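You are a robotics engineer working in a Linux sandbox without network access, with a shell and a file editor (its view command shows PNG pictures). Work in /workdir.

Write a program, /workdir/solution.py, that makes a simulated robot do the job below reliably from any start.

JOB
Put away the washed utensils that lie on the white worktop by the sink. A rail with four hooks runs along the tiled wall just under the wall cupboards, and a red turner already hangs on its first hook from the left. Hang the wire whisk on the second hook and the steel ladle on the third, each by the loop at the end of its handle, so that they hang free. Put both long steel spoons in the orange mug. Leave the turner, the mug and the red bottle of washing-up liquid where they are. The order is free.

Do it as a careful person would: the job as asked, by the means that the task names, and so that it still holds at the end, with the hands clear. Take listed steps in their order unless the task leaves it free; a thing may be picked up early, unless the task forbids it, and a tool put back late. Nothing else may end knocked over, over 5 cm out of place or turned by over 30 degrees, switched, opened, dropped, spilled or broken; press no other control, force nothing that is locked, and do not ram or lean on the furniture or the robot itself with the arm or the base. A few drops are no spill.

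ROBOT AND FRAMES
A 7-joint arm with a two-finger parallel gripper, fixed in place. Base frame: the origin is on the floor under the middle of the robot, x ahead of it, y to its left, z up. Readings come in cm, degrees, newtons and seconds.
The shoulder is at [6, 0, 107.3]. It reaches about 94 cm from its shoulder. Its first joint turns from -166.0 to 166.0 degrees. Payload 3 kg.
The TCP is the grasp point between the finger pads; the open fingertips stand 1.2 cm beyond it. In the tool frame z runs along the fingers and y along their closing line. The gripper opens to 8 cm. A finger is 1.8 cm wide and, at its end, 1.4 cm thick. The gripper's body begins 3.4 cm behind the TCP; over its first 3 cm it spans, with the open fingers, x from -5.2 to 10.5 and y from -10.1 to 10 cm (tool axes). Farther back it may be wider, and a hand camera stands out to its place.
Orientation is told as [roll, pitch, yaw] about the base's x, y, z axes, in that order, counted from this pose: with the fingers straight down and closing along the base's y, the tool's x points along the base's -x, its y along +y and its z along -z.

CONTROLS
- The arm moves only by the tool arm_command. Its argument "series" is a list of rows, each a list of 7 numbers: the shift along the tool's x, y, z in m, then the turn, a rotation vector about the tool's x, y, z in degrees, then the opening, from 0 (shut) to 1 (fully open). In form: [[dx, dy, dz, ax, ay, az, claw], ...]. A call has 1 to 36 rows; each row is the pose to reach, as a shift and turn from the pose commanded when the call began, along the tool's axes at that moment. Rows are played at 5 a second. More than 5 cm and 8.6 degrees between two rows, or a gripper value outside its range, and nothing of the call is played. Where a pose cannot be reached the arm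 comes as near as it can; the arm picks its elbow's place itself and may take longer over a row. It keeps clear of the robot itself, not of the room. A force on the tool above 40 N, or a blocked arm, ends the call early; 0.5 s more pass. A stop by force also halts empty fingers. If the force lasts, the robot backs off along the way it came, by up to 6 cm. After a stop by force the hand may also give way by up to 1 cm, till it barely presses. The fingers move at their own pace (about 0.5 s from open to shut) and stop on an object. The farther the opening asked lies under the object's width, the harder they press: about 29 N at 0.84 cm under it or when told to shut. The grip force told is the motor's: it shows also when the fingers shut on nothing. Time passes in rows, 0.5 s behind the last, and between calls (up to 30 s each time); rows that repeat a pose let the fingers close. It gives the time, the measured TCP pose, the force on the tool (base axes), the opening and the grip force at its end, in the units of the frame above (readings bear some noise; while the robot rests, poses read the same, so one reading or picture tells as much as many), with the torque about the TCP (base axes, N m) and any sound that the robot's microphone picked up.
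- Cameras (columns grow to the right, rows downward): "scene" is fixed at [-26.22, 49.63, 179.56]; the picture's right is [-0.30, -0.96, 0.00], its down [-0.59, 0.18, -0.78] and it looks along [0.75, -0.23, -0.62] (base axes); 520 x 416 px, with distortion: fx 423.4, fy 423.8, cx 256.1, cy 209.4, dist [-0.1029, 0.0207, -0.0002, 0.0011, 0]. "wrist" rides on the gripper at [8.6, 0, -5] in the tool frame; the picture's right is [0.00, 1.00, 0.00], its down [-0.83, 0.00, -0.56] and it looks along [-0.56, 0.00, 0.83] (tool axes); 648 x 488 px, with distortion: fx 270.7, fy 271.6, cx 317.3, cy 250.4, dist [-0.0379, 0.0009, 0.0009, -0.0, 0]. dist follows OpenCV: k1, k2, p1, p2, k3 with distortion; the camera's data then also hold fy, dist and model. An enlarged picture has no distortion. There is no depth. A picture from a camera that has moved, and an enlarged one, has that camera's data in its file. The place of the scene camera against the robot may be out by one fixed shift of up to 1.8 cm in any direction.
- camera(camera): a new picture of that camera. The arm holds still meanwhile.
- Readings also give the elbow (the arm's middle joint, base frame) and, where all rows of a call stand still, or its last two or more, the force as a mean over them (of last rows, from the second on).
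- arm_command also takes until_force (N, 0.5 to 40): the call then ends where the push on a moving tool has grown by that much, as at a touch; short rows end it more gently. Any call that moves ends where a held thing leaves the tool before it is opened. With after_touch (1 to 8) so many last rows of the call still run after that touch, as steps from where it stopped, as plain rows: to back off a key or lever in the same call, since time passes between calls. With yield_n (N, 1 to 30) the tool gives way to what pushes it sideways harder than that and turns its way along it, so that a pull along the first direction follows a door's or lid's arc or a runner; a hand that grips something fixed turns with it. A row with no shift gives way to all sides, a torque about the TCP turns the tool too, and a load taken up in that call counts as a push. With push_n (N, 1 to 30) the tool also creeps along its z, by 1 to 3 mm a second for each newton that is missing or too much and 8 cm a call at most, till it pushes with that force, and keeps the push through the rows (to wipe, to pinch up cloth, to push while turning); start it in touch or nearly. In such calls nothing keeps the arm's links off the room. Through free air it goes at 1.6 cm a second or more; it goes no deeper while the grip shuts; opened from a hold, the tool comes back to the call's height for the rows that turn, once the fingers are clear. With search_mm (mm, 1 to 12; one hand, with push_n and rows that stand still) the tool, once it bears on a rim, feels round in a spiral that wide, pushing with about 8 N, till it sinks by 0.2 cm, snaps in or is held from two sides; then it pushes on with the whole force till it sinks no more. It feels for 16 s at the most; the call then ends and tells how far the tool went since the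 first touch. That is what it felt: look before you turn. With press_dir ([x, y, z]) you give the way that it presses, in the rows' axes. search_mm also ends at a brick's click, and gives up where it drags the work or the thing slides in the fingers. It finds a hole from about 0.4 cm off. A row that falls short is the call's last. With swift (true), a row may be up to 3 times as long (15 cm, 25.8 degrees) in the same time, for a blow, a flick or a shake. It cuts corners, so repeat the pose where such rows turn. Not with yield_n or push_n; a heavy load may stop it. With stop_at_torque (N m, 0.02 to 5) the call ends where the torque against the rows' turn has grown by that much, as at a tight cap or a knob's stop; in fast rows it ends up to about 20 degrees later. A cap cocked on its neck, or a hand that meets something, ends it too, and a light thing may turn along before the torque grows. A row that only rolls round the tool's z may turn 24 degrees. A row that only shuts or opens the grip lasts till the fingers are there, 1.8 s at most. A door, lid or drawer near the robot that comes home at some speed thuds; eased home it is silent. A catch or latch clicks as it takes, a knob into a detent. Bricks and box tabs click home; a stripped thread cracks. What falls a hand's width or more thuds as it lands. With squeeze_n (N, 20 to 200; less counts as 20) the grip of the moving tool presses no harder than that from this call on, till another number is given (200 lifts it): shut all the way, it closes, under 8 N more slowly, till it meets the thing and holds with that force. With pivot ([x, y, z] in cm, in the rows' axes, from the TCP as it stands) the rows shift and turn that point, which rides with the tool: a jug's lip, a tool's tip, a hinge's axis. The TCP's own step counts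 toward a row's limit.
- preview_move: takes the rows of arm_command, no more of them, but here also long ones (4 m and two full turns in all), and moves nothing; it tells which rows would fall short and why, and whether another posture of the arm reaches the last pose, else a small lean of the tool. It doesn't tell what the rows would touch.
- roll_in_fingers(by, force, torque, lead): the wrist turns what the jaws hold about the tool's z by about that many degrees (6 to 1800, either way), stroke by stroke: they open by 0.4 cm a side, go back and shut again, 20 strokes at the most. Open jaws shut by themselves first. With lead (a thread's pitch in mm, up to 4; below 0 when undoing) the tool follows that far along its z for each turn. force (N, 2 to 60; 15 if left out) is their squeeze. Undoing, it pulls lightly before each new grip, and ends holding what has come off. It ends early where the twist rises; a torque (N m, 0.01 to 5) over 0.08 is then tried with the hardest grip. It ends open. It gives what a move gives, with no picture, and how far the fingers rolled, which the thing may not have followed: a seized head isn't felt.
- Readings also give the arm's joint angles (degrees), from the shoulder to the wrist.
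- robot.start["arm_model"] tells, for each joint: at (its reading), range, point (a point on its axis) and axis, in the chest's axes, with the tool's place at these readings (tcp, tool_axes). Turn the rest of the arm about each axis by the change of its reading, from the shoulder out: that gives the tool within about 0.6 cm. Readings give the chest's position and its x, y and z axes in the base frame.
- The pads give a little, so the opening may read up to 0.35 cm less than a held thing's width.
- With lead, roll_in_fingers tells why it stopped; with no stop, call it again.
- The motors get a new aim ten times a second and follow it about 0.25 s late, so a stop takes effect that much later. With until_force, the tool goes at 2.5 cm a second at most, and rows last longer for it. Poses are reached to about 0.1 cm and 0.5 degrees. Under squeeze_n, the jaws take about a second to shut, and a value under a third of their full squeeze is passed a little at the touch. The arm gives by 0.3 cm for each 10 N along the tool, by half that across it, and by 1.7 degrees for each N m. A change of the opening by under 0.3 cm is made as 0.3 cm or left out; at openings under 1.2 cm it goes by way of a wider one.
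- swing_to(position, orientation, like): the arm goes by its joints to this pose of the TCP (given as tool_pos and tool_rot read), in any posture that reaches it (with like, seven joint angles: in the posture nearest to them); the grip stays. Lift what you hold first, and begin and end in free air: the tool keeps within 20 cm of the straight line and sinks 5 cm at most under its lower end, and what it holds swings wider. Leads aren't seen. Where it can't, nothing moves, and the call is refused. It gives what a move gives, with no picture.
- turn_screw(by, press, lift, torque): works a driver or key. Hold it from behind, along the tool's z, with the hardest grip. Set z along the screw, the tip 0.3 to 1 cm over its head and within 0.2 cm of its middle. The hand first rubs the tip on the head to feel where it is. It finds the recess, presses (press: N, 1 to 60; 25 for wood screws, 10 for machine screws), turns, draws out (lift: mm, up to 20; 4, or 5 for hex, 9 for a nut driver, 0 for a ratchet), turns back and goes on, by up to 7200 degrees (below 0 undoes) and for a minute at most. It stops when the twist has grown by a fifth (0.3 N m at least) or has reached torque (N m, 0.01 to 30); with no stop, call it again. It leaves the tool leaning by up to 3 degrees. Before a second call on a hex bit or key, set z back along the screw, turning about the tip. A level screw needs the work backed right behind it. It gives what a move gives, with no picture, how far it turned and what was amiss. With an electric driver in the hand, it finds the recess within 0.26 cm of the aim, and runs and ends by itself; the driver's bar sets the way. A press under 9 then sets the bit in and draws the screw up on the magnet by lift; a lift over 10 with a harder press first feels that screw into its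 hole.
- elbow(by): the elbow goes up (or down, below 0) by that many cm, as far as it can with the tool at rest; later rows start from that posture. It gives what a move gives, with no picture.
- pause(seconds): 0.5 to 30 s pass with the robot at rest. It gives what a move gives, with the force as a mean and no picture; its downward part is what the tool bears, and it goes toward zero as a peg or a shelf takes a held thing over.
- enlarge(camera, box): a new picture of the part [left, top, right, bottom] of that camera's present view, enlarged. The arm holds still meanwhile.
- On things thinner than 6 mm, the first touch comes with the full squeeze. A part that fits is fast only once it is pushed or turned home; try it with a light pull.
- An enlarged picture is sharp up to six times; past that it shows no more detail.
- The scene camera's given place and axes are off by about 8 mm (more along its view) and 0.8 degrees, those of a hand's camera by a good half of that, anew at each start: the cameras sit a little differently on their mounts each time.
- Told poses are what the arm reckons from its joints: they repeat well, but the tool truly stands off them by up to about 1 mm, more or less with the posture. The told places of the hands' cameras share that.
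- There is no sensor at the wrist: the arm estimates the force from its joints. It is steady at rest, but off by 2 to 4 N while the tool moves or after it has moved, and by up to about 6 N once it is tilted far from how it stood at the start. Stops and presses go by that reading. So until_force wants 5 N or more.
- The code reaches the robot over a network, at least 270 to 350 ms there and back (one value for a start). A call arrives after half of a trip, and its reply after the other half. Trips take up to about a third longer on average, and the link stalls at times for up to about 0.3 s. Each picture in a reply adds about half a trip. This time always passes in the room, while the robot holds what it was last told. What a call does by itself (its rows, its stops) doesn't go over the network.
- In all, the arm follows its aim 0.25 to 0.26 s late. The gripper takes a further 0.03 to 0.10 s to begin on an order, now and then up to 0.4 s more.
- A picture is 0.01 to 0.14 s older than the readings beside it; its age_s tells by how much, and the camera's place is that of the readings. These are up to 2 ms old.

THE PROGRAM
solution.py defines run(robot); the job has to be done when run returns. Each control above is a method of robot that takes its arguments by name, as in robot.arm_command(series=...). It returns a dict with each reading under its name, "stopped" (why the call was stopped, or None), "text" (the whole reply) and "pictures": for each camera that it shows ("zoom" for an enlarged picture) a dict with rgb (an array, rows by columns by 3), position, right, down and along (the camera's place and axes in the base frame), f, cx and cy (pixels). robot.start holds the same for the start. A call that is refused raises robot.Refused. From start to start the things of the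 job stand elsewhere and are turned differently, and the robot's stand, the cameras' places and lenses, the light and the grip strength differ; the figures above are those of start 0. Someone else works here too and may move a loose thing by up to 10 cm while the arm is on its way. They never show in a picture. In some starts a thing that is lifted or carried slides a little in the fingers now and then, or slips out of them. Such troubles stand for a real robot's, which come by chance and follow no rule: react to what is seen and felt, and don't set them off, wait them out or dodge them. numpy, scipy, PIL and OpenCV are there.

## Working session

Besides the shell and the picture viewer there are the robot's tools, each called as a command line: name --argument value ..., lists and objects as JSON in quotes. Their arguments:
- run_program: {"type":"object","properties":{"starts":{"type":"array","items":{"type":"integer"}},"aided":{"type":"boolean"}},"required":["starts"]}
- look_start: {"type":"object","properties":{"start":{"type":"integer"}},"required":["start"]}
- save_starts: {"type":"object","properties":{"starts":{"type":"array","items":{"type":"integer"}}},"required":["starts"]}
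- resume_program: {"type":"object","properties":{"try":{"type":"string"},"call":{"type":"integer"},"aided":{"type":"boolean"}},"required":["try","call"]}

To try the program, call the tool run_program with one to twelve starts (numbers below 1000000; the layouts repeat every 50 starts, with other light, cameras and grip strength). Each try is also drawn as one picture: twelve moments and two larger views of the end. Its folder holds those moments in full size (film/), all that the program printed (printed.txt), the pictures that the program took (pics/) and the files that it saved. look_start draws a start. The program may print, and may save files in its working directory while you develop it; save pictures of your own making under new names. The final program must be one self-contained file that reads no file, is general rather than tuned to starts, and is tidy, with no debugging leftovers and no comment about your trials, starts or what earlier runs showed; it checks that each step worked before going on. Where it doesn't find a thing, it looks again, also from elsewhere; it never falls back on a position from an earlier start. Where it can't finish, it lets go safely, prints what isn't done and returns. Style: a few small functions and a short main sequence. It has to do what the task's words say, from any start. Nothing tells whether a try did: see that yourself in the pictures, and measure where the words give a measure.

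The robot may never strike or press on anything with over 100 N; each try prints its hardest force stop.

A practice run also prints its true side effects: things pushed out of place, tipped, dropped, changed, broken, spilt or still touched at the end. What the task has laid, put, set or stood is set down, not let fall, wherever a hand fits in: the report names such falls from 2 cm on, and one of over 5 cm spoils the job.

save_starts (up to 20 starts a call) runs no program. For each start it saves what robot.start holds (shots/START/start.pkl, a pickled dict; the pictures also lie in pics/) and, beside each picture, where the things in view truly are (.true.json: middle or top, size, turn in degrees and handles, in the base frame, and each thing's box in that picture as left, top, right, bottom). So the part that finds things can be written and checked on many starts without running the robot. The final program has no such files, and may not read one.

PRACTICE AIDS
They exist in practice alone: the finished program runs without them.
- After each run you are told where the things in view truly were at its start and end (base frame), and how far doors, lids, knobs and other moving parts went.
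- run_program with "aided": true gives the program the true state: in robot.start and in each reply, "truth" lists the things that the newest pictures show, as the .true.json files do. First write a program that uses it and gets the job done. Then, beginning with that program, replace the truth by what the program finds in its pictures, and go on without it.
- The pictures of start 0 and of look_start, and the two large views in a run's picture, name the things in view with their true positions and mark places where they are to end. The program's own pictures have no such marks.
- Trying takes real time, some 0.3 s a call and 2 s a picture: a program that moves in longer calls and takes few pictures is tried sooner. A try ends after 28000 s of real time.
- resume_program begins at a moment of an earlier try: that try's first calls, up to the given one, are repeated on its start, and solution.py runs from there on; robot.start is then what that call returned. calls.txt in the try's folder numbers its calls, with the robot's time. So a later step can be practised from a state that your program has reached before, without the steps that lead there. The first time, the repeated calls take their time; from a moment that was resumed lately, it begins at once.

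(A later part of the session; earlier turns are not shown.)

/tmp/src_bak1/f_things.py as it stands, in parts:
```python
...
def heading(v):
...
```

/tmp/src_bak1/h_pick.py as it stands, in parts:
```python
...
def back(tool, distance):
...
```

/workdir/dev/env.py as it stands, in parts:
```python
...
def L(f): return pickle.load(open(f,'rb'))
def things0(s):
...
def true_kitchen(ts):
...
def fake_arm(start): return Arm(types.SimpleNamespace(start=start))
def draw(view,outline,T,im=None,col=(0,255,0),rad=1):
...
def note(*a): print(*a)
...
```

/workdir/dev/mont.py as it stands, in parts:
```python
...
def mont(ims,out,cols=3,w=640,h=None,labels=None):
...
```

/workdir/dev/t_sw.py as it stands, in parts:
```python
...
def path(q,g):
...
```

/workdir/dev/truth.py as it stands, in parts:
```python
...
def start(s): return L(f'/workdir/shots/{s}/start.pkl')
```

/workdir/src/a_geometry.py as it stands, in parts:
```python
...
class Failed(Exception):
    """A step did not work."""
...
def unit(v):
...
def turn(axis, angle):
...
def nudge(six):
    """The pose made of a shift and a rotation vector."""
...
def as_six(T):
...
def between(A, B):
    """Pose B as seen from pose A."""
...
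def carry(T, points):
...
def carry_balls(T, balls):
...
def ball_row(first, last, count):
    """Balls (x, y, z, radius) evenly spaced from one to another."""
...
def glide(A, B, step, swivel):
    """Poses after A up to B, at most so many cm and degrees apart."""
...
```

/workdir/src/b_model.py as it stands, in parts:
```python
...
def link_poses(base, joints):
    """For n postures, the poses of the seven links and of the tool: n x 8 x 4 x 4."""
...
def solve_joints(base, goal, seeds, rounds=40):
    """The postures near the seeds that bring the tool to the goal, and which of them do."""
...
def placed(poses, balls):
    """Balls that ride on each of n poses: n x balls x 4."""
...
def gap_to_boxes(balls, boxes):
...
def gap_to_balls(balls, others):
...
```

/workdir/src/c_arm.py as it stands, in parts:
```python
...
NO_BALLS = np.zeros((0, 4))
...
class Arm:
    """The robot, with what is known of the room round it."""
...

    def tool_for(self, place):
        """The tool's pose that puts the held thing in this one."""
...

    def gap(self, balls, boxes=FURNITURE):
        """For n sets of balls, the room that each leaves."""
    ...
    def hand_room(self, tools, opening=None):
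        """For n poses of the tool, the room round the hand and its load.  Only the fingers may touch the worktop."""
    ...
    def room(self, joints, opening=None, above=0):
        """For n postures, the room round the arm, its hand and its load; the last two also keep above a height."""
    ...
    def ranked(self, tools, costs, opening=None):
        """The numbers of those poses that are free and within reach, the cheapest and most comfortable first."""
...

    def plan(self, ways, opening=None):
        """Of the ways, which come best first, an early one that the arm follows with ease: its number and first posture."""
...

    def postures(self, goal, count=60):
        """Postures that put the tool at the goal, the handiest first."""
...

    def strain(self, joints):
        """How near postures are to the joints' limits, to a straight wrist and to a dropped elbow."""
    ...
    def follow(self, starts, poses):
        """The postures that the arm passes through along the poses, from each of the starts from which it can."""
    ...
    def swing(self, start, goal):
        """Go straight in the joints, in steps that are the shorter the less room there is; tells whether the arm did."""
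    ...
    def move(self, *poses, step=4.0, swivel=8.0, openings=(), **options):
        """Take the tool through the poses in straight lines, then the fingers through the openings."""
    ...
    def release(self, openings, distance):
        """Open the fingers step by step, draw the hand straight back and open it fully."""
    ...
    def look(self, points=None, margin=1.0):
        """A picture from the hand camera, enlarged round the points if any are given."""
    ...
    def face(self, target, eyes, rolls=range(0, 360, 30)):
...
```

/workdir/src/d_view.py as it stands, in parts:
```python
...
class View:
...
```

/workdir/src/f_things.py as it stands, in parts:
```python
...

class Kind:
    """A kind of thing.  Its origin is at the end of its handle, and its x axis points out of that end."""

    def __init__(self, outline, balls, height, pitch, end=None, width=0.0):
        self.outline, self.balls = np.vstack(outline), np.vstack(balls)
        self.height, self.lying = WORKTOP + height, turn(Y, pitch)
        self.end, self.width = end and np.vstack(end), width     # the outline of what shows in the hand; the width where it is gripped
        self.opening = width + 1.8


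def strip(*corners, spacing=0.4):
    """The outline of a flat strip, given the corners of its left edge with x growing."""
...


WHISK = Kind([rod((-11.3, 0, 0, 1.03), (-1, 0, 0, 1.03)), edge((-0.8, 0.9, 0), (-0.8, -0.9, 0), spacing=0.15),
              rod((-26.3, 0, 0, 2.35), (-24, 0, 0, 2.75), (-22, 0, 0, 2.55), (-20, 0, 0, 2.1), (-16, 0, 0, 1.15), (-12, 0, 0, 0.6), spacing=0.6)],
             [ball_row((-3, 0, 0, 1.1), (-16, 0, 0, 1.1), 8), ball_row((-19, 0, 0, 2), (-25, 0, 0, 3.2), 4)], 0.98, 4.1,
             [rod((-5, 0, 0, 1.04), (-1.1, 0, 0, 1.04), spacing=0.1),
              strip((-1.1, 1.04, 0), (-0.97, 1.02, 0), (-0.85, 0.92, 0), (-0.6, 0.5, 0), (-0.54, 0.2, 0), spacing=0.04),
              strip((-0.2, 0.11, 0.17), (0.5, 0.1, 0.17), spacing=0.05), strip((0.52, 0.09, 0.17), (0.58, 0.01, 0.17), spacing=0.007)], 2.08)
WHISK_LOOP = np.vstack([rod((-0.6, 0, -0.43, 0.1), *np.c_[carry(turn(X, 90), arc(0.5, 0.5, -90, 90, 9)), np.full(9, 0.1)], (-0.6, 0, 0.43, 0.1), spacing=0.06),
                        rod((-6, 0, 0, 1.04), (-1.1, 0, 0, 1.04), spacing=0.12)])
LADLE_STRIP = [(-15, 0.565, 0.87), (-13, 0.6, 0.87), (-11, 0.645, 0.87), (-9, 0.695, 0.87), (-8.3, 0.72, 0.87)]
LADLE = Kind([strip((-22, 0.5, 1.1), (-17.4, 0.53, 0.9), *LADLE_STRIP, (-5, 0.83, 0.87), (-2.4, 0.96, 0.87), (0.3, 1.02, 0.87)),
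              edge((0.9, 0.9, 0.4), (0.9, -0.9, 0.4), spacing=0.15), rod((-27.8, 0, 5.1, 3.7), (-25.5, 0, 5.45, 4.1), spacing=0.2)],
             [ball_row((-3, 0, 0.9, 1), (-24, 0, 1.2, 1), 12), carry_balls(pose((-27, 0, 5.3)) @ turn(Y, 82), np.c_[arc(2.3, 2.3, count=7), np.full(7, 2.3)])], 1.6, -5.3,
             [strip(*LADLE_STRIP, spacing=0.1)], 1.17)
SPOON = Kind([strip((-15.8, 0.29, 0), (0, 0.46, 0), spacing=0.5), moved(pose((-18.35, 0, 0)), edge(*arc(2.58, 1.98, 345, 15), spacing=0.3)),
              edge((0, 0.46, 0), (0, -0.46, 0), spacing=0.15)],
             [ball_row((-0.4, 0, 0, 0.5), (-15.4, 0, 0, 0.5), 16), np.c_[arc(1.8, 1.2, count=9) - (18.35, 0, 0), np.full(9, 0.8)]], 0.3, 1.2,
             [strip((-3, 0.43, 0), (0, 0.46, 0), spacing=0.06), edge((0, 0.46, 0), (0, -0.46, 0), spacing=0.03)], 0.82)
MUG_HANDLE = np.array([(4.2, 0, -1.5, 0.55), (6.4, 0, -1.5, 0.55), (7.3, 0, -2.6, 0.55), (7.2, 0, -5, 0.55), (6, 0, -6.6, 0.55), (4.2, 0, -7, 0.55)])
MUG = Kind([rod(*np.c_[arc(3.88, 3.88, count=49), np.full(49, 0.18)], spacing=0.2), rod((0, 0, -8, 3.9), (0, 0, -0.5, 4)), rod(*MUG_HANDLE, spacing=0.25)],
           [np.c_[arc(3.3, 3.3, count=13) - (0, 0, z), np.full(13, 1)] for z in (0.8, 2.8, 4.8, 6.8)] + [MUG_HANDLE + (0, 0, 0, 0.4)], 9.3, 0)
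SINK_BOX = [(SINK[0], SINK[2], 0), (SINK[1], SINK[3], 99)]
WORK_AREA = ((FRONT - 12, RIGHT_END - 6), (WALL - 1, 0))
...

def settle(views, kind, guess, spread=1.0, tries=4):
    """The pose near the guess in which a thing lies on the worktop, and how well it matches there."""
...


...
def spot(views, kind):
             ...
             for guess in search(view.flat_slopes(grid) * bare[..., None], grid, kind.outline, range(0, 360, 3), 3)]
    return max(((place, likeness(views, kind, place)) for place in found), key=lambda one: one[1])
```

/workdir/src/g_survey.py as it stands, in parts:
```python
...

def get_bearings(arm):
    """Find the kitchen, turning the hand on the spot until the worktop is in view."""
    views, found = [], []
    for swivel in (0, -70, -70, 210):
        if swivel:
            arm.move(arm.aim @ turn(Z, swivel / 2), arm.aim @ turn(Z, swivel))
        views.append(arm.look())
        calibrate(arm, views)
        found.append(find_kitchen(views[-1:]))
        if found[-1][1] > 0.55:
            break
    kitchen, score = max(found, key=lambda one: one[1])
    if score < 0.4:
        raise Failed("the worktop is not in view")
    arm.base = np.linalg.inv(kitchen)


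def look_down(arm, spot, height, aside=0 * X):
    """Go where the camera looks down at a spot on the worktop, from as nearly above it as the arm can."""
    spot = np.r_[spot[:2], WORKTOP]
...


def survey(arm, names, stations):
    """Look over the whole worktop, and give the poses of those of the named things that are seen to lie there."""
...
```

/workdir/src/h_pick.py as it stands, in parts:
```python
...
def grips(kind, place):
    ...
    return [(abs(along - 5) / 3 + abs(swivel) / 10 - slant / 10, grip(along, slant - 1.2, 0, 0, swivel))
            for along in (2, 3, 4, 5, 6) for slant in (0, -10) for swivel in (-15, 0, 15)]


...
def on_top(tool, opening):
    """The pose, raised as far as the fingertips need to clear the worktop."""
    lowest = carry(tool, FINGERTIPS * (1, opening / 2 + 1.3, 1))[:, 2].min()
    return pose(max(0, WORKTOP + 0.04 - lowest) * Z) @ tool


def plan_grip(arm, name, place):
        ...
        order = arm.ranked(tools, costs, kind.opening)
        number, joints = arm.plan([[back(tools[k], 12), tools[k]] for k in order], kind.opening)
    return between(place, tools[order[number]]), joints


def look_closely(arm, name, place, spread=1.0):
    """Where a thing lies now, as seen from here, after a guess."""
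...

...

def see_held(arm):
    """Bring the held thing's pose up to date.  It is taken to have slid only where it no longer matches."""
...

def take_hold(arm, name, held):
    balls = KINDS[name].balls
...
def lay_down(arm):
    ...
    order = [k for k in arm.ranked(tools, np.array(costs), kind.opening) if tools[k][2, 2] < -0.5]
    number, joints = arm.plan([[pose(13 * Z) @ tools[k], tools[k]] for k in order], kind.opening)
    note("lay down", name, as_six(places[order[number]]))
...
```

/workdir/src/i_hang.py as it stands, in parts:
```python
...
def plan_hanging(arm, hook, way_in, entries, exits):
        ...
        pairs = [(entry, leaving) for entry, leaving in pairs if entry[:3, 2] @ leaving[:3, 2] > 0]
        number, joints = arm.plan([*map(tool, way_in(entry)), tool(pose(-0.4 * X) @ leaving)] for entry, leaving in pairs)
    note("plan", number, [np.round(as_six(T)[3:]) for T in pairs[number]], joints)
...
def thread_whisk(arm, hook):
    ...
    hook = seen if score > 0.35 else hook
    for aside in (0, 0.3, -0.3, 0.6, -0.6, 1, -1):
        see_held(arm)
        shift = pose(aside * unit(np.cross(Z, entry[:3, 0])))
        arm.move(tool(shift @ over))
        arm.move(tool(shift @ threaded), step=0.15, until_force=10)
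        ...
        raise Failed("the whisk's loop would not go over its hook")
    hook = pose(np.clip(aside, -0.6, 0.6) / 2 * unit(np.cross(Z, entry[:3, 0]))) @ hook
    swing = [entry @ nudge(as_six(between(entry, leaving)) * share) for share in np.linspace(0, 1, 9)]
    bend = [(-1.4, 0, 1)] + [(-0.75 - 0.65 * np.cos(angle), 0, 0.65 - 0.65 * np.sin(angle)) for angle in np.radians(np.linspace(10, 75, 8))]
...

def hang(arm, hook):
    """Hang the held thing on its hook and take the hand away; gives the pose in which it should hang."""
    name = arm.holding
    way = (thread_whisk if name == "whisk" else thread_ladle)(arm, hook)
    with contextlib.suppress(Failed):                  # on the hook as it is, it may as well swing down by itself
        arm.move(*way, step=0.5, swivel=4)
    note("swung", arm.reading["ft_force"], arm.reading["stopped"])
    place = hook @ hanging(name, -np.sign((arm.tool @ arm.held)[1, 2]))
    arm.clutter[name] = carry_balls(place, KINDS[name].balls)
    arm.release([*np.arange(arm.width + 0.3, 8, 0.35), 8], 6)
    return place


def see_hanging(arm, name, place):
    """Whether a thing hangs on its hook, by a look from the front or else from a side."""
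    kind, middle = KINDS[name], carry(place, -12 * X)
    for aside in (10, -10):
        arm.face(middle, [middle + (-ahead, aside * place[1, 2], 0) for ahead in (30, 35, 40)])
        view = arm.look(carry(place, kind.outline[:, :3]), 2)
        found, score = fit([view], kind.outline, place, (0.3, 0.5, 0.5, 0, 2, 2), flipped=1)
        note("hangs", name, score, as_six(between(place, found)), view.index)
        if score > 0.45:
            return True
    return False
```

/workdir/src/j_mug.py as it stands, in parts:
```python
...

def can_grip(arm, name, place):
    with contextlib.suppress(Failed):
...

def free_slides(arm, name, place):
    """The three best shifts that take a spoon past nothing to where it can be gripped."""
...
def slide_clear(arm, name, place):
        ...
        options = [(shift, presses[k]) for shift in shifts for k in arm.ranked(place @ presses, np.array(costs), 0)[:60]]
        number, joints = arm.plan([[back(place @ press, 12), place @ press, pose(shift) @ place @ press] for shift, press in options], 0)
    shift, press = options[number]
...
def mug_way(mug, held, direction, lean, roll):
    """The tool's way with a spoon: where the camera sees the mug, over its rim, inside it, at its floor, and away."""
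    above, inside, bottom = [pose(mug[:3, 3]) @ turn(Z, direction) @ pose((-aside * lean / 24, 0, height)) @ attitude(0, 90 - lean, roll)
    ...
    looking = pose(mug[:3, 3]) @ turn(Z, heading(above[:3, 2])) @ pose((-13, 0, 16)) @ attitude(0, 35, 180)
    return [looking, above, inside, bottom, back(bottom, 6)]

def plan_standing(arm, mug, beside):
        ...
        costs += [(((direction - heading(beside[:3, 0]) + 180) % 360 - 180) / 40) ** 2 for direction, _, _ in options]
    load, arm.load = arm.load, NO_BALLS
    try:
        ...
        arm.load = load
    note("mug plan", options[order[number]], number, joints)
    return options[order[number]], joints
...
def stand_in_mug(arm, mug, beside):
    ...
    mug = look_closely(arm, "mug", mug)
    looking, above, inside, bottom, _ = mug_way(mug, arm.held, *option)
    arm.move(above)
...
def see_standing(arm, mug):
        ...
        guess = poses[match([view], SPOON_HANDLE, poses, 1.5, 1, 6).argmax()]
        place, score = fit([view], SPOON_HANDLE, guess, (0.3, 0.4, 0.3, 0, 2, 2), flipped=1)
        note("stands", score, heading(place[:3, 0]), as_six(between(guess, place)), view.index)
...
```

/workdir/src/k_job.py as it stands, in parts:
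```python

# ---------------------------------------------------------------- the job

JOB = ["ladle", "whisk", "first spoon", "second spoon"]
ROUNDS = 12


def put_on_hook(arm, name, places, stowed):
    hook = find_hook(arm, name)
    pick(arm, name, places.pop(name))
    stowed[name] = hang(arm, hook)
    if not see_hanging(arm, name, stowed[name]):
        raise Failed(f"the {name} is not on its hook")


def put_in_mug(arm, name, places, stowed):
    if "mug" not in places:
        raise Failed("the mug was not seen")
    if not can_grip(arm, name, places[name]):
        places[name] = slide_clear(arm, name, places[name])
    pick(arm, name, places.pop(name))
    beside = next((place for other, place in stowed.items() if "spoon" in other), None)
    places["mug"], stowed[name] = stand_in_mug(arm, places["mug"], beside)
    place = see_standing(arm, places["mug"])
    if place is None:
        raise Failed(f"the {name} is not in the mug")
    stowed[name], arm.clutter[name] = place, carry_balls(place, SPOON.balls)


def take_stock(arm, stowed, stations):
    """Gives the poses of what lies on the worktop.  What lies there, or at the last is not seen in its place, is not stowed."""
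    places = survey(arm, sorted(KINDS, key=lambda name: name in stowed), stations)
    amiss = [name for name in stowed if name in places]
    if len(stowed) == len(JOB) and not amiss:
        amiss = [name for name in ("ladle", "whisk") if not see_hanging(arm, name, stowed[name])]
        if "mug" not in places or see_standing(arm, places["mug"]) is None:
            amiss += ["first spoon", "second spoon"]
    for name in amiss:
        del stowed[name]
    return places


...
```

```bash
cd /workdir && cp -r src /tmp/src_bak3 && python - <<'E'
import re
def sub(f,a,b,n=1):
    s=open(f).read(); assert s.count(a)>=1,(f,a); assert n!=1 or s.count(a)==1,(f,a,s.count(a)); open(f,'w').write(s.replace(a,b))
# ---- arm
f='src/c_arm.py'
sub(f,'''    def tool_for(self, place):''','''    def emptied(self):
        """A twin for planning that leaves the load out."""
        twin = copy.copy(self)
        twin.load = NO_BALLS
        return twin

    def tool_for(self, place):''')
s=open(f).read()
a=s.index('    def plan(self'); b=s.index('    def postures(self')
s=s[:a]+'''    def plan(self, ways, opening, away=0):
        """Of the ways, which come best first, an early one that the arm follows with ease: its number and first posture.

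        At the end of a way the hand lets go and draws back by 'away'."""
        options, empty = [], self.emptied()
        for number, way in enumerate(ways):
            if options and len(options) > 4 * (min(options)[0] - 1):
                break
            poses = [T for A, B in zip(way, way[1:]) for T in glide(A, B, 3, 10)]
            retreat = glide(way[-1], back(way[-1], away), 3, 10)
            if min(self.hand_room(np.array([way[0], *poses]), opening).min(), empty.hand_room(np.array(retreat), opening).min()) > 0.3:
                starts = self.postures(way[0])
                paths = self.follow(starts[self.room(starts, opening) > 0.3][:12], poses + retreat)
                rooms = np.array([min(self.room(path[:-len(retreat)], opening).min(), empty.room(path, opening).min()) for path in paths])
                costs = [self.strain(path).max() + np.abs(path[0] - self.joints).mean() / 100 for path in paths] + np.exp(-rooms)
                if (rooms > 0.3).any():
                    best = np.argmin(costs + 99 * (rooms <= 0.3))
                    options.append((costs[best] + len(options) / 10, number, paths[best][0]))
        if not options:
            raise Failed("the arm can't get there")
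        return min(options)[1:]

'''+s[b:]
open(f,'w').write(s)

# ---- things
f='src/f_things.py'
s=open(f).read()
a=s.index('class Kind'); b=s.index('def strip')
s=s[:a]+'''class Kind:
    """A kind of thing.  Its origin is at the end of its handle, and its x axis points out of that end."""

    def __init__(self, outline, balls, height, pitch, width=0.0, shown=None, play=None):
        self.outline, self.balls = np.vstack(outline), np.vstack(balls)
        self.height, self.lying = WORKTOP + height, turn(Y, pitch)
        self.width, self.opening = width, width + 1.8  # where it is gripped
        self.shown, self.play = shown, play            # the outline that shows in the hand, and the slips that it can tell


'''+s[b:]
a=s.index('WHISK = Kind'); b=s.index('MUG_HANDLE =')
s=s[:a]+'''WHISK = Kind([rod((-11.3, 0, 0, 1.03), (-1, 0, 0, 1.03)), edge((-0.8, 0.9, 0), (-0.8, -0.9, 0), spacing=0.15),
              rod((-26.3, 0, 0, 2.35), (-24, 0, 0, 2.75), (-22, 0, 0, 2.55), (-20, 0, 0, 2.1), (-16, 0, 0, 1.15), (-12, 0, 0, 0.6), spacing=0.6)],
             [ball_row((-3, 0, 0, 1.1), (-16, 0, 0, 1.1), 8), ball_row((-19, 0, 0, 2), (-25, 0, 0, 3.2), 4)],
             height=0.98, pitch=4.1, width=2.08, shown=rod((-5, 0, 0, 1.04), (-1.1, 0, 0, 1.04), spacing=0.1), play=(0, 0.15, 0, 0, 0, 0.4))
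WHISK_LOOP = np.vstack([rod((-0.6, 0, -0.43, 0.1), *np.c_[carry(turn(X, 90), arc(0.5, 0.5, -90, 90, 9)), np.full(9, 0.1)], (-0.6, 0, 0.43, 0.1), spacing=0.06),
                        rod((-6, 0, 0, 1.04), (-1.1, 0, 0, 1.04), spacing=0.12)])
LADLE_STRIP = [(-15, 0.565, 0.87), (-13, 0.6, 0.87), (-11, 0.645, 0.87), (-9, 0.695, 0.87), (-8.3, 0.72, 0.87)]
LADLE = Kind([strip((-22, 0.5, 1.1), (-17.4, 0.53, 0.9), *LADLE_STRIP, (-5, 0.83, 0.87), (-2.4, 0.96, 0.87), (0.3, 1.02, 0.87)),
              edge((0.9, 0.9, 0.4), (0.9, -0.9, 0.4), spacing=0.15), rod((-27.8, 0, 5.1, 3.7), (-25.5, 0, 5.45, 4.1), spacing=0.2)],
             [ball_row((-3, 0, 0.9, 1), (-24, 0, 1.2, 1), 12), carry_balls(pose((-27, 0, 5.3)) @ turn(Y, 82), np.c_[arc(2.3, 2.3, count=7), np.full(7, 2.3)])],
             height=1.6, pitch=-5.3, width=1.17, shown=strip(*LADLE_STRIP, spacing=0.1), play=(0, 0.2, 0.15, 0, 2, 0.5))
SPOON_BOWL = moved(pose((-18.35, 0, 0)), edge(*arc(2.58, 1.98, 345, 15), spacing=0.3))
SPOON = Kind([strip((-15.8, 0.29, 0), (0, 0.46, 0), spacing=0.5), SPOON_BOWL, edge((0, 0.46, 0), (0, -0.46, 0), spacing=0.15)],
             [ball_row((-0.4, 0, 0, 0.5), (-15.4, 0, 0, 0.5), 16), np.c_[arc(1.8, 1.2, count=9) - (18.35, 0, 0), np.full(9, 0.8)]],
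             height=0.3, pitch=1.2, width=0.82, play=(0.5, 0.2, 0.15, 0, 3, 0.8),
             shown=np.vstack([strip((-15.8, 0.29, 0), (0, 0.46, 0), spacing=0.5), SPOON_BOWL, edge((0, 0.46, 0), (0, -0.46, 0), spacing=0.06)]))
'''+s[b:]
open(f,'w').write(s)
sub(f,"+ [MUG_HANDLE + (0, 0, 0, 0.4)], 9.3, 0)","+ [MUG_HANDLE + (0, 0, 0, 0.4)],\n           height=9.3, pitch=0)")
sub(f,'''    return max(((place, likeness(views, kind, place)) for place in found), key=lambda one: one[1])
''','''    return max(((place, likeness(views, kind, place) * may_lie(kind, place)) for place in found), key=lambda one: one[1])
''')
sub(f,'''def settle(''','''def may_lie(kind, place):
    """Whether the worktop bears a thing in this pose, with nothing in its way."""
    balls = carry_balls(place, kind.balls)
    return on_worktop(np.average(balls[:, :3], 0, balls[:, 3])[None], 0.1) and gap_to_boxes(balls, FURNITURE[2:]) > -2


def settle(''')

# ---- survey
f='src/g_survey.py'
s=open(f).read()
a=s.index('def get_bearings'); b=s.index('def look_down')
s=s[:a]+'''def get_bearings(arm):
    """Find the kitchen, turning the hand on the spot until the worktop is in view."""
    views, found = [], []
    for swivel in (0, -70, -70, 210):
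        if swivel:
            arm.swing(arm.joints, np.clip(arm.joints + swivel * np.eye(7)[6], LOWEST, HIGHEST))
        views.append(arm.look())
        calibrate(arm, views)
        found.append(find_kitchen(views[-1:]))
        note("kitchen", found[-1][1], as_six(found[-1][0]))
        if found[-1][1] > 0.55:
            break
    kitchen, score = max(found, key=lambda one: one[1])
    if score < 0.4:
        raise Failed("the worktop is not in view")
    arm.base = np.linalg.inv(kitchen)


'''+s[b:]
a=s.index('def survey(')
s=s[:a]+'''def survey(arm, stowed, stations):
    """Look over the whole worktop, and give the poses of what lies there.  A spoon that was stowed must show more clearly."""
    views = []
    for station in stations:
        look_down(arm, station, 42, (*station[2:], 0))
        views.append(arm.look())
    calibrate(arm, views)
    arm.base = np.linalg.inv(refine_kitchen(views, np.eye(4))[0]) @ arm.base
    places = {}
    for name in sorted(KINDS, key=lambda name: name in stowed):
        kind = KINDS[name]
        if name not in stowed or kind is SPOON:
            place, score = spot([view.in_colour() for view in views] if kind is MUG else views, kind)
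            note("spot", name, score, place[:2, 3], heading(place[:3, 0]))
            if score > (0.52 if name in stowed else 0.4):
                places[name], arm.clutter[name] = place, carry_balls(place, kind.balls)
                for view in views:
                    view.hide(arm.clutter[name])
    return places
'''
open(f,'w').write(s)

# ---- pick
f='src/h_pick.py'
sub(f,"for along in (2, 3, 4, 5, 6) for slant in (0, -10) for swivel","for along in (2, 3, 4, 5, 6) for slant in (-3, -9) for swivel")
sub(f,'''    """The pose, raised as far as the fingertips need to clear the worktop."""''','''    """The pose, raised till the fingertips press only lightly on the worktop."""''')
sub(f,"WORKTOP + 0.04 - lowest","WORKTOP - 0.13 - lowest")
sub(f,"[[back(tools[k], 12), tools[k]] for k in order], kind.opening)","[[back(tools[k], 12), tools[k], pose(13 * Z) @ tools[k]] for k in order], kind.opening)")
sub(f,"[[pose(13 * Z) @ tools[k], tools[k]] for k in order], kind.opening)","[[pose(13 * Z) @ tools[k], tools[k]] for k in order], kind.opening, 11)")
s=open(f).read()
a=s.index('def see_held'); b=s.index('def take_hold')
s=s[:a]+'''def loop_shift(view, held):
    """How far along the handle the held whisk's loop has slid, and how clearly it shows, edge on, as a short bar."""
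    grid = flat_grid(((-3, -0.26), (3, 0.27)), 0.17, 0.02)
    edges = np.minimum(np.abs(view.sample(view.slopes(1.2)[..., 0], carry(held, grid))).max(1), 1) - 0.5
    edges *= view.sample(view.mask, carry(held, grid)).min(1)
    scores = np.correlate(edges, np.repeat([-1, 1, -1], (22, 53, 22)), "same") / 48
    best = np.argmax(scores - 0.05 * np.abs(grid[:, 0, 0]))
    return grid[best, 0, 0] + 0.02, scores[best]


def see_held(arm):
    """Bring the held thing's pose up to date."""
    name, held, kind = arm.holding, arm.held, KINDS[arm.holding]
    check_grip(arm, name)
    view = arm.look(carry(arm.tool @ held, [*kind.shown[:, :3], *[X] * (kind is WHISK)]), 1).in_hand()
    facing = held @ turn(X, np.degrees(np.arctan(held[1, 2] / held[1, 1])))
    pinch = facing @ pose(np.linalg.inv(facing)[:3, 3])
    found, score = fit([view], moved(between(pinch, facing), kind.shown), pinch, kind.play, 1.2, flipped=1, toll=0.01)
    held = found @ between(pinch, held)
    note("held", name, score, as_six(between(pinch, found)), arm.width, view.index)
    if kind is WHISK:
        shift, score = loop_shift(view, found @ between(pinch, facing))
        held = held @ pose(shift * X)
        note("bar", shift, score)
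    if score < 0.3:
        raise Failed(f"the {name} has shifted in the fingers")
    take_hold(arm, name, held)


'''+s[b:]
open(f,'w').write(s)

# ---- hang
f='src/i_hang.py'
sub(f,"number, joints = arm.plan([*map(tool, way_in(entry)), tool(pose(-0.4 * X) @ leaving)] for entry, leaving in pairs)",
      "number, joints = arm.plan(([*map(tool, way_in(entry)), tool(pose(-0.4 * X) @ leaving)] for entry, leaving in pairs), 8, 6)")
sub(f,'''    for aside in (0, 0.3, -0.3, 0.6, -0.6, 1, -1):
        see_held(arm)
        shift = pose(aside * unit(np.cross(Z, entry[:3, 0])))
''','''    sight = unit(((hook @ over) - tool(over) @ arm.lens)[:3, 3] * (1, 1, 0))      # along it the loop's place is least sure
    for aside in (0, 0.3, -0.3, 0.6, -0.6, 0.9, -0.9, 1.2, -1.2):
        see_held(arm)
        shift = pose(aside * sight)
''')
sub(f,"    hook = pose(np.clip(aside, -0.6, 0.6) / 2 * unit(np.cross(Z, entry[:3, 0]))) @ hook\n","    hook = pose(0.8 * aside * sight) @ hook\n")
s=open(f).read()
a=s.index('def hang(')
s=s[:a]+'''def hang(arm, hook):
    """Hang the held thing on its hook and take the hand away."""
    name = arm.holding
    way = (thread_whisk if name == "whisk" else thread_ladle)(arm, hook)
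    with contextlib.suppress(Failed):                  # on the hook as it is, it may as well swing down by itself
        arm.move(*way, step=0.5, swivel=4)
    note("swung", arm.reading["ft_force"], arm.reading["stopped"])
    arm.clutter[name] = carry_balls(hook @ hanging(name, -np.sign((arm.tool @ arm.held)[1, 2])), KINDS[name].balls)
    arm.release([*np.arange(arm.width + 0.3, 8, 0.35), 8], 6)


def see_hanging(arm, name):
    """Whether a thing hangs on its hook, by a look from the left or else from the right."""
    kind, hook = KINDS[name], pose((0, HOOKS[name], SEAT))
    places = np.array([hook @ hanging(name, side) for side in (1, -1)])
    for aside in (10, -10):
        arm.face(carry(hook, -12 * Z), [carry(hook, (-ahead, aside, -12)) for ahead in (30, 35, 40)])
        view = arm.look(placed(places, kind.balls)[..., :3].reshape(-1, 3), 5)
        score = max(fit([view], kind.outline, place, (0.3, 0.5, 0.5, 0, 2, 2), flipped=1)[1] for place in places)
        note("hangs", name, score, view.index)
        if score > 0.45:
            return True
    return False
'''
open(f,'w').write(s)

# ---- mug
f='src/j_mug.py'
sub(f,"pose(shift) @ place @ press] for shift, press in options], 0)","pose(shift) @ place @ press] for shift, press in options], 0, 12)")
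sub(f,'''"""The tool's way with a spoon: where the camera sees the mug, over its rim, inside it, at its floor, and away."""''','''"""The tool's way with a spoon: where the camera sees the mug, over its rim, inside it and at its floor."""''')
sub(f,"return [looking, above, inside, bottom, back(bottom, 6)]","return [looking, above, inside, bottom]")
sub(f,"looking, above, inside, bottom, _ = mug_way","looking, above, inside, bottom = mug_way")
s=open(f).read()
a=s.index('    load, arm.load = arm.load'); b=s.index('    note("mug plan"')
s=s[:a]+'''    costs += gap_to_boxes(placed(np.array([leaning_in(mug, option[0], 36) for option in options]), SPOON.balls), FURNITURE[2:]) < 0.5
    order = arm.emptied().ranked([way[3] for way in ways], costs, 3)
    order = [k for k in order if arm.gap(placed(np.array([ways[k][0], *glide(*ways[k][:2], 4, 15)]), arm.load)).min() > 0.5]
    number, joints = arm.emptied().plan([ways[k] for k in order], 3, 6)
'''+s[b:]
open(f,'w').write(s)
sub(f,"(0.3, 0.4, 0.3, 0, 2, 2), flipped=1)","(0.3, 0.4, 0.3, 0, 2, 2), flipped=1, toll=0.01)")
s=open(f).read()
a=s.index('def can_grip'); b=s.index('def free_slides')
cg=s[a:b]; s=s[:a]+s[b:]; open(f,'w').write(s)
sub('src/h_pick.py','def look_closely(',cg+'def look_closely(')

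open('src/k_job.py','w').write('''

# ---------------------------------------------------------------- the job

JOB = ["ladle", "whisk", "first spoon", "second spoon"]
ROUNDS = 12


def put_on_hook(arm, name, places, stowed):
    plan_grip(arm, name, places[name])
    hook = find_hook(arm, name)
    pick(arm, name, places.pop(name))
    stowed[name] = hook
    hang(arm, hook)
    if not see_hanging(arm, name):
        raise Failed(f"the {name} is not on its hook")


def put_in_mug(arm, name, places, stowed):
    if "mug" not in places:
        raise Failed("the mug was not seen")
    if not can_grip(arm, name, places[name]):
        places[name] = slide_clear(arm, name, places[name])
    pick(arm, name, places.pop(name))
    beside = next((place for other, place in stowed.items() if "spoon" in other), None)
    places["mug"], stowed[name] = stand_in_mug(arm, places["mug"], beside)
    place = see_standing(arm, places["mug"])
    if place is None:
        raise Failed(f"the {name} is not in the mug")
    stowed[name], arm.clutter[name] = place, carry_balls(place, SPOON.balls)


def take_stock(arm, stowed, stations):
    """Gives the poses of what lies on the worktop.  What lies there, or is not seen in its place, is no longer stowed."""
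    for name in [name for name in stowed if name in HOOKS and not see_hanging(arm, name)]:
        del stowed[name]
    places = survey(arm, stowed, stations)
    spoons = [name for name in stowed if name not in HOOKS]
    standing = any(name not in places for name in spoons) and "mug" in places and see_standing(arm, places["mug"]) is not None
    for name in spoons:
        if name in places or not standing:
            del stowed[name]
    return places


def work_through(arm, places, stowed, tries):
    """Put away what lies about.  What has failed often comes last, and what is hemmed in comes after what is not."""
    while names := [name for name in JOB if name in places]:
        name = min(names, key=lambda name: (tries[name] // 3, not can_grip(arm, name, places[name])))
        tries[name] += 1
        (put_on_hook if name in HOOKS else put_in_mug)(arm, name, places, stowed)


def run(robot):
    arm, stowed, tries = Arm(robot), {}, collections.Counter()
    for rounds_left in reversed(range(ROUNDS)):
        try:
            if not arm.clutter:
                get_bearings(arm)
                arm.clutter.update(HOOK_BALLS)
            free_hand(arm)
            places = take_stock(arm, stowed, SURVEYS[(ROUNDS - 1 - rounds_left) % 2])
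            if len(stowed) == len(JOB) or not rounds_left:
                break
            work_through(arm, places, stowed, tries)
        except (Failed, robot.Refused) as trouble:
            note("FAILED", trouble)
            print("Trouble:", trouble)
    left = [name for name in JOB if name not in stowed]
    print("Not put away: " + ", ".join(left) if left else "All is put away.")
''')
E
cd dev && cat > t_held4.py <<'E'
from t_held1 import *
ims=[];lab=[]
for s in S:
    v=s['view']; T=s['T']; v.cache={}
    sh,sc=loop_shift(v,T)
    r=[loop_shift(v,T@pose(d*X))[0]+d for d in (-1,1)]
    print(s['run'][1:3]+'_'+s['run'][9:],s['i'],'%.2f %.2f'%(sh,sc),np.round(r,2),v.shows(carry(T,[(.6,0,.17)])))
    T=T@pose(sh*X)
    im=draw(v,WHISK_LOOP[WHISK_LOOP[:,0]>-0.7][::3],T,col=(255,0,0),rad=.6)
    c=v.project(T[:3,3])[0].astype(int); im=cv2.copyMakeBorder(im,200,200,200,200,0)[c[1]+200-70:c[1]+200+150,c[0]+200-105:c[0]+200+105]
    ims.append(im); lab.append('%s %d %.2f'%(s['run'][1:3]+'_'+s['run'][9:],s['i'],sc))
mont(ims,'/workdir/v/a.png',9,210,220,labels=lab)
E
python t_held4.py whisk
```

```text
21_10 13 -0.04 0.69 [-0.04 -0.04] 1.0
21_10 14 0.00 0.55 [-0.02  0.  ] 1.0
21_10 18 -0.04 0.61 [-0.04 -0.04] 0.0
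21_16 13 -0.12 0.59 [-0.12 -0.12] 0.0
21_16 14 -0.04 0.49 [-0.18 -0.04] 0.0
21_16 18 -0.04 0.52 [-0.04 -0.04] 0.0
21_18 13 -0.02 0.57 [-0.04 -0.02] 0.0
21_18 14 -0.06 0.60 [-0.08 -0.06] 0.0
21_18 18 0.06 0.49 [0.06 0.06] 0.0
21_6 13 -0.02 0.67 [-0.02 -0.02] 1.0
21_6 14 -0.04 0.60 [-0.04 -0.04] 1.0
21_6 18 0.00 0.49 [0. 0.] 1.0
22_10 22 -0.06 0.68 [-0.06 -0.06] 1.0
22_10 23 -0.04 0.56 [-0.04 -0.04] 1.0
22_10 27 -0.02 0.58 [-0.04 -0.02] 0.0
22_16 22 -0.18 0.51 [-0.18 -0.18] 0.0
22_16 23 0.00 0.43 [0. 0.] 0.0
22_16 27 -0.04 0.45 [-0.26 -0.04] 0.0
22_24 24 0.06 0.57 [0.06 0.08] 1.0
22_24 25 0.02 0.55 [0.02 0.02] 0.0
22_24 29 0.00 0.59 [-0.02  0.  ] 0.0
26_50 21 -0.04 0.60 [-0.04 -0.04] 1.0
26_50 22 -0.04 0.54 [-0.04 -0.04] 1.0
26_50 26 -0.06 0.55 [-0.06 -0.06] 1.0
26_52 29 -0.16 0.53 [-0.16 -0.16] 1.0
26_52 30 0.02 0.58 [0.02 0.02] 1.0
26_52 34 -0.02 0.55 [-0.02 -0.02] 0.0
26_55 21 0.00 0.55 [0.   0.04] 1.0
26_55 22 0.16 0.59 [0.16 0.16] 1.0
26_55 26 -0.02 0.55 [-0.02 -0.02] 0.0
26_55 27 0.04 0.50 [0.04 0.06] 1.0
26_55 28 -0.02 0.50 [-0.02 -0.02] 1.0
26_55 29 -0.02 0.51 [-0.02 -0.02] 1.0
26_55 30 -0.04 0.49 [-0.04 -0.04] 1.0
26_55 31 -0.04 0.49 [-0.06 -0.04] 1.0
26_55 32 -0.04 0.43 [-0.04 -0.04] 1.0
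26_61 21 -0.14 0.58 [-0.14 -0.14] 0.0
26_61 22 -0.10 0.52 [-0.1 -0.1] 0.0
26_61 26 -0.12 0.58 [-0.12 -0.12] 0.0
26_62 21 -0.04 0.64 [-0.04 -0.04] 1.0
26_62 22 0.00 0.61 [0. 0.] 0.0
26_62 26 -0.04 0.58 [-0.04 -0.04] 0.0
26_64 33 -0.18 0.55 [-0.18 -0.18] 0.0
26_64 34 -0.20 0.54 [-0.2 -0.2] 0.0
26_64 38 -0.08 0.56 [-0.12 -0.08] 0.0
```

View /workdir/v/a.png

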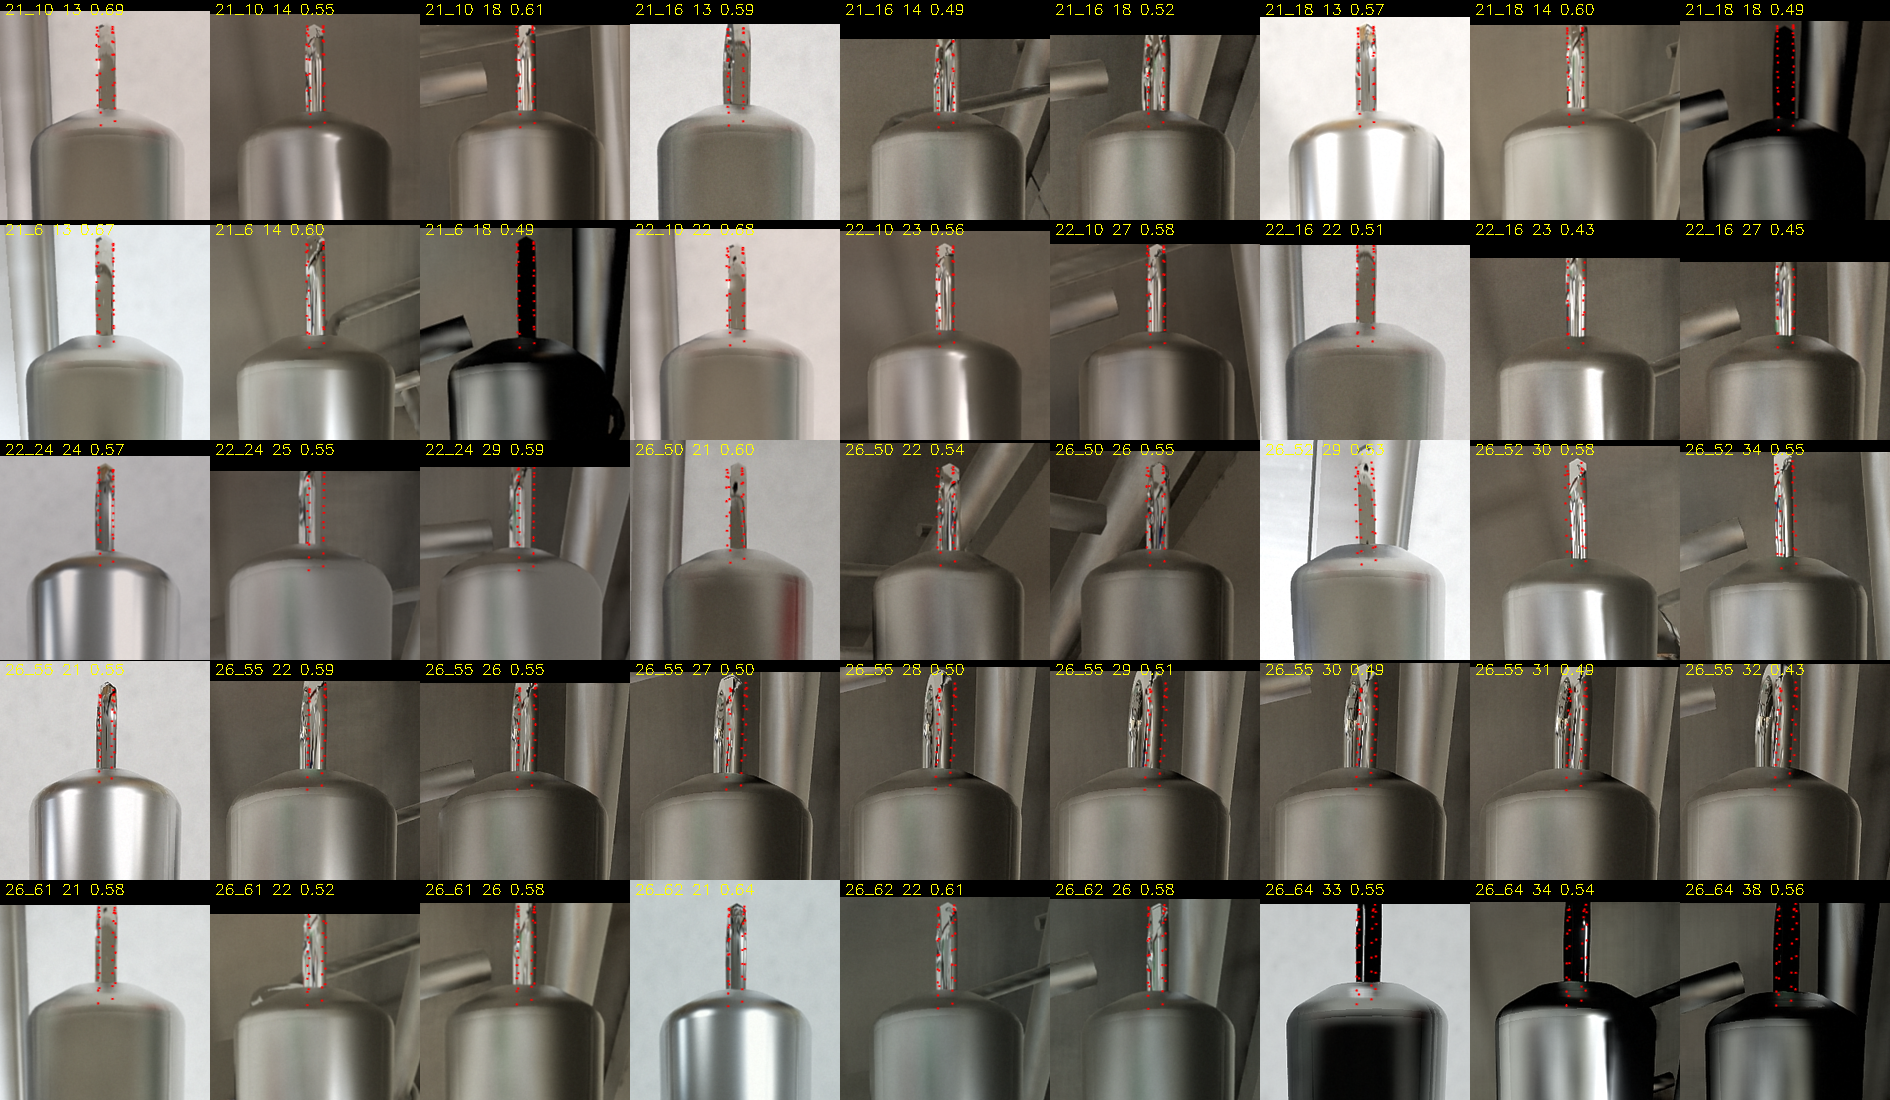

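```bash
cd /workdir/dev && cat t_find.py | head -30; cat > dry.py <<'E'
"""Kinematic dry run with true perception: python dry.py first last [shake] [mix]"""
from env import *
import env, os
G=env.__dict__
B=L('bases.pkl')
def truth_pose(base,t):
    n=t['name']; c=carry(base,t['centre']); yaw=t['yaw']+heading(base[:3,0])
    if n=='long spoon': yaw+=-90 if SPOON_SIGN else 90
    return c,yaw
def scene(s):
    import t_find
    arm=fake_arm(L(f'/workdir/shots/{s}/start.pkl')); base=B[s]; P={}; ts=things0(s); K=true_kitchen(ts)
    if K is not None: base=np.linalg.inv(K)
    for t in ts:
        if t['name'] in t_find.KINDS:
            n=t['name'] if 'spoon' not in t['name'] else 'first spoon' if 'first spoon' not in P else 'second spoon'
            T=t_find.truth_pose(base,t); T[2,3]=KINDS[n].height; P[n]=T@KINDS[n].lying
        if t['name']=='mug': P['mug']=base@pose((*t['centre'][:2],100.3))@turn(Z,t['yaw'])@pose((-1.95,0,0))
    return base,P
if not os.path.exists('scenes.pkl'): pickle.dump([scene(s) for s in range(40)],open('scenes.pkl','wb'))
SC=L('scenes.pkl')
class Refused(Exception): pass
class Fake:
    Refused=Refused
    def __init__(s,start,base,P):
        s.start=start; s.base=base; s.P=P; s.q=np.array(start['joint angles'],float); s.w=8; s.hold=None; s.worst={}; s.n=0; s.hung={}; s.inmug=[]; s.log=[]
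    def T(s): return link_poses(np.eye(4),s.q)[0,7]
    def read(s,stopped=None):
        T=s.T(); s.n+=1
        return dict(tool_pos=T[:3,3],tool_rot=Rotation.from_matrix(T[:3,:3]@FINGERS_DOWN).as_euler('xyz',degrees=True),gripper_width=s.w,stopped=stopped,ft_force=0,grip_force=0,time_s=0,**{'joint angles':s.q.copy()})
    def who(s):
        f=sys._getframe(2); out=[]
        while f:
            if f.f_code.co_name not in('move','swing','travel','<genexpr>','arm_command','release','face','look_down'): out.append(f.f_code.co_name)
            f=f.f_back
        return out[0]
    def audit(s,qs):
        a=s.arm.emptied(); a.base=s.base; w=s.who()
        skip=[s.hold and s.hold[0],s.busy]+[n for n in HOOK_BALLS if w in('thread_whisk','thread_ladle','hang')]+s.inmug*(w=='stand_in_mug')
        a.clutter={n:carry_balls(T,KINDS[n].balls) for n,T in s.P.items() if n not in skip}|{n:b for n,b in HOOK_BALLS.items() if n not in skip}
        a.opening=s.w; a.refused=[]
        if s.hold and w!='stand_in_mug': b=KINDS[s.hold[0]].balls; a.load=carry_balls(s.hold[1],b[b[:,0]<-5])
        r=a.room(np.array(qs)).min(); s.worst[w]=min(s.worst.get(w,9),r)
    def swing_to(s,position,orientation,like):
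        q=np.array(like); s.audit(np.linspace(s.q,q,8)); s.q=q; s.track(); return s.read()
    def track(s):
        if s.hold: s.P[s.hold[0]]=s.base@s.T()@s.hold[1]
    def arm_command(s,series,until_force=None):
        T0=s.arm.told; w=s.who(); qs=[s.q]; stop=None; before=s.base@s.T()
        for r in series:
            goal=T0@nudge(np.array(r[:6])*(100,100,100,1,1,1))
            q,ok=solve_joints(np.eye(4),goal,s.q,30)
            if not ok[0]: s.log.append('short in '+w); break
            if w=='thread_ladle' and until_force and carry(s.base@goal@s.hold[1],.75*X)[2]<SEAT+.25: stop='touch'; break
            if w=='thread_whisk' and until_force and abs(r[0])>.002 and abs(series[-1][0])>.01 and len(series)>12 and np.hypot(series[-1][0],series[-1][2])>.0125: stop='touch'; break
            s.q=q[0]; qs.append(s.q); s.track()
        s.audit(qs); op=series[-1][6]*8
        if w=='slide_clear' and until_force==14: s.P[s.busy]=pose((s.base@s.T()-before)[:3,3])@s.P[s.busy]
        if op==0 and w=='close_on': s.hold=(s.busy,between(s.base@s.T(),s.P[s.busy]))
        if s.hold and op>KINDS[s.hold[0]].width:
            n=s.hold[0]; s.hold=None; s.busy=n
            if w=='hang': s.hung[n]=1; s.P[n]=pose((0,HOOKS[n],SEAT))@hanging(n,-np.sign(s.P[n][1,2]))
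            if w=='stand_in_mug': s.inmug.append(n); s.P[n]=leaning_in(s.P['mug'],heading(s.P[n][:3,0]),36)
        s.w=max(op,KINDS[s.hold[0]].width if s.hold else 0)
        s.audit([s.q])
        return s.read(stop)
R=[None]
class V:
    index=0
    def hide(s,b): pass
Arm.look=lambda s,*a: V()
_init=Arm.__init__
def init(s,robot): _init(s,robot); robot.arm=s; robot.busy=None
Arm.__init__=init
def bearings(arm): arm.base=R[0].base
def survey_(arm,stowed,stations):
    r=R[0]; r.busy=None
    for st in stations: look_down(arm,st,42,(*st[2:],0))
    out={n:T for n,T in r.P.items() if n not in r.hung and n not in r.inmug}
    for n,T in out.items(): arm.clutter[n]=carry_balls(T,KINDS[n].balls)
    return out
def closely(arm,name,place,spread=1):
    r=R[0]; T=r.P[name]
    if name!='mug': r.busy=name
    T=T if name!='whisk' else T@turn(X,-roll_of(T))
    seen=carry(np.linalg.inv(arm.tool@arm.lens),carry(T,KINDS[name].outline[:,:3])); u=seen[:,:2]/seen[:,2:]
    share=((np.abs(u[:,0])<1.15)&(u[:,1]>-.9)&(u[:,1]<.8)).mean()
    if share<.4: r.log.append('%s %.2f in view in %s'%(name,share,sys._getframe(1).f_code.co_name))
    arm.clutter[name]=carry_balls(T,KINDS[name].balls); return T
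def fit_(views,outline,start,*a,**k):
    w=sys._getframe(1).f_code.co_name; r=R[0]
    if w=='find_loop': return r.P['whisk'],1
    if w=='<genexpr>':
        f=sys._getframe(2)
        if f.f_code.co_name=='find_loop': return r.P['whisk'],1
        return start,float(f.f_locals['name'] in r.hung)
    if w=='see_standing': return (r.P[r.inmug[-1]],1) if r.inmug else (start,0)
    return start,1
def note_(*a):
    if a[0] in('FAILED','slide','lay down','refused'): R[0].log.append(' '.join(str(x) for x in a[:2]))
    if VERBOSE: print(*a)
G.update(get_bearings=bearings,survey=survey_,look_closely=closely,fit=fit_,see_held=lambda arm: None,note=note_,match=lambda v,o,p,*a:np.zeros(len(p)),print=lambda *a:R[0].log.append(a[0]) if a[0].startswith('Not') else None,ROUNDS=5)
def shaken(P,rng,names):
    for n in names:
        for _ in range(200):
            a=rng.uniform(0,360); T=pose(turn(Z,a)[:3,0]*rng.uniform(5,10))@P[n]; b=carry_balls(T,KINDS[n].balls)
            if on_worktop(b[:,:3],.5) and gap_to_boxes(b,FURNITURE[2:])>1 and gap_to_balls(b,np.vstack([carry_balls(P[m],KINDS[m].balls) for m in P if m!=n]))>1.5: P[n]=T; break
VERBOSE=os.environ.get('V')
if __name__=='__main__':
    shake=len(sys.argv)>3 and int(sys.argv[3]); mix=len(sys.argv)>4 and int(sys.argv[4])
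    for s in range(int(sys.argv[1]),int(sys.argv[2])):
        rng=np.random.default_rng(s+1000*shake+77*mix); t0=time.time(); G['RANDOM']=np.random.default_rng(0)
        b=(s+mix)%40; P=dict(SC[s][1]); miss=[n for n in KINDS if n not in P]
        for n in miss: P[n]=next(SC[k][1][n] for k in range(40) if n in SC[k][1] and gap_to_balls(carry_balls(SC[k][1][n],KINDS[n].balls),np.vstack([carry_balls(P[m],KINDS[m].balls) for m in P]))>2)
        P['whisk']=P['whisk']@turn(X,17 if not shake else rng.uniform(-60,60))
        if shake: shaken(P,rng,[rng.choice(['whisk','ladle']),rng.choice(['first spoon','second spoon','mug'])])
        R[0]=r=Fake(L(f'/workdir/shots/{b}/start.pkl'),SC[b][0],P); G['run'](r)
        print(s,miss or '','%ds %d calls'%(time.time()-t0,r.n),list(r.hung)+r.inmug if len(r.hung)+len(r.inmug)<4 else 'OK',{k:round(v,1) for k,v in r.worst.items() if v<0},r.log,flush=True)
E
timeout 550 python dry.py 0 6
```

```text
from env import *
from m0 import TR
KINDS={'long spoon':(SPOON,-10.45,-90),'ladle':(LADLE,-14.35,180),'whisk':(WHISK,-13.85,180)}
def truth_pose(base,t):
    k,off,yaw=KINDS[t['name']]; T=base@pose(t['centre'])@turn(Z,t['yaw']+yaw)@pose((-off,0,0)); return T
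def report(views,base,ts):
    out=''
    for n in ('long spoon','long spoon','ladle','whisk','long spoon','ladle','whisk'):
        k=KINDS[n][0]
        tr=[truth_pose(base,t) for t in ts if t['name']==n]; T,sc=spot(views,k); out+=f' | {n[-5:]}({len(tr)})'
        ok=any(np.linalg.norm(T[:2,3]-R[:2,3])<2.5 and T[:3,0]@R[:3,0]>.98 for R in tr); out+=' %.2f%s'%(sc,'*' if ok else ' ')
        for v in views: v.hide(carry_balls(T,k.balls))
    return out
if __name__=='__main__':
  for s in (2,7,10):
    arm,vs=load_run(f'../runs/007_start{s}'); arm.base=np.linalg.inv(TR[s]); arm.mount=np.eye(4); calibrate(arm,vs[:4]); t0=time.time()
    print(s,report(vs[1:4],arm.base,things0(s)),'%.1f'%(time.time()-t0))
  B=L('bases.pkl')
  for s in range(0,40):
    arm=fake_arm(L(f'/workdir/shots/{s}/start.pkl')); v=View(arm,arm.reading['pictures']['wrist']); calibrate(arm,[v]); K,sc=find_kitchen([v]); arm.base=np.linalg.inv(K)
    print(s,as_six(B[s]@K)[[0,1,5]],'%.2f'%sc,report([v],arm.base,things0(s)) if s%3==0 else '')
0  205s 262 calls OK {} ['slide first spoon']
1  112s 280 calls OK {} []
2  112s 283 calls OK {} ['slide first spoon']
3  93s 269 calls OK {} ['slide second spoon']
```

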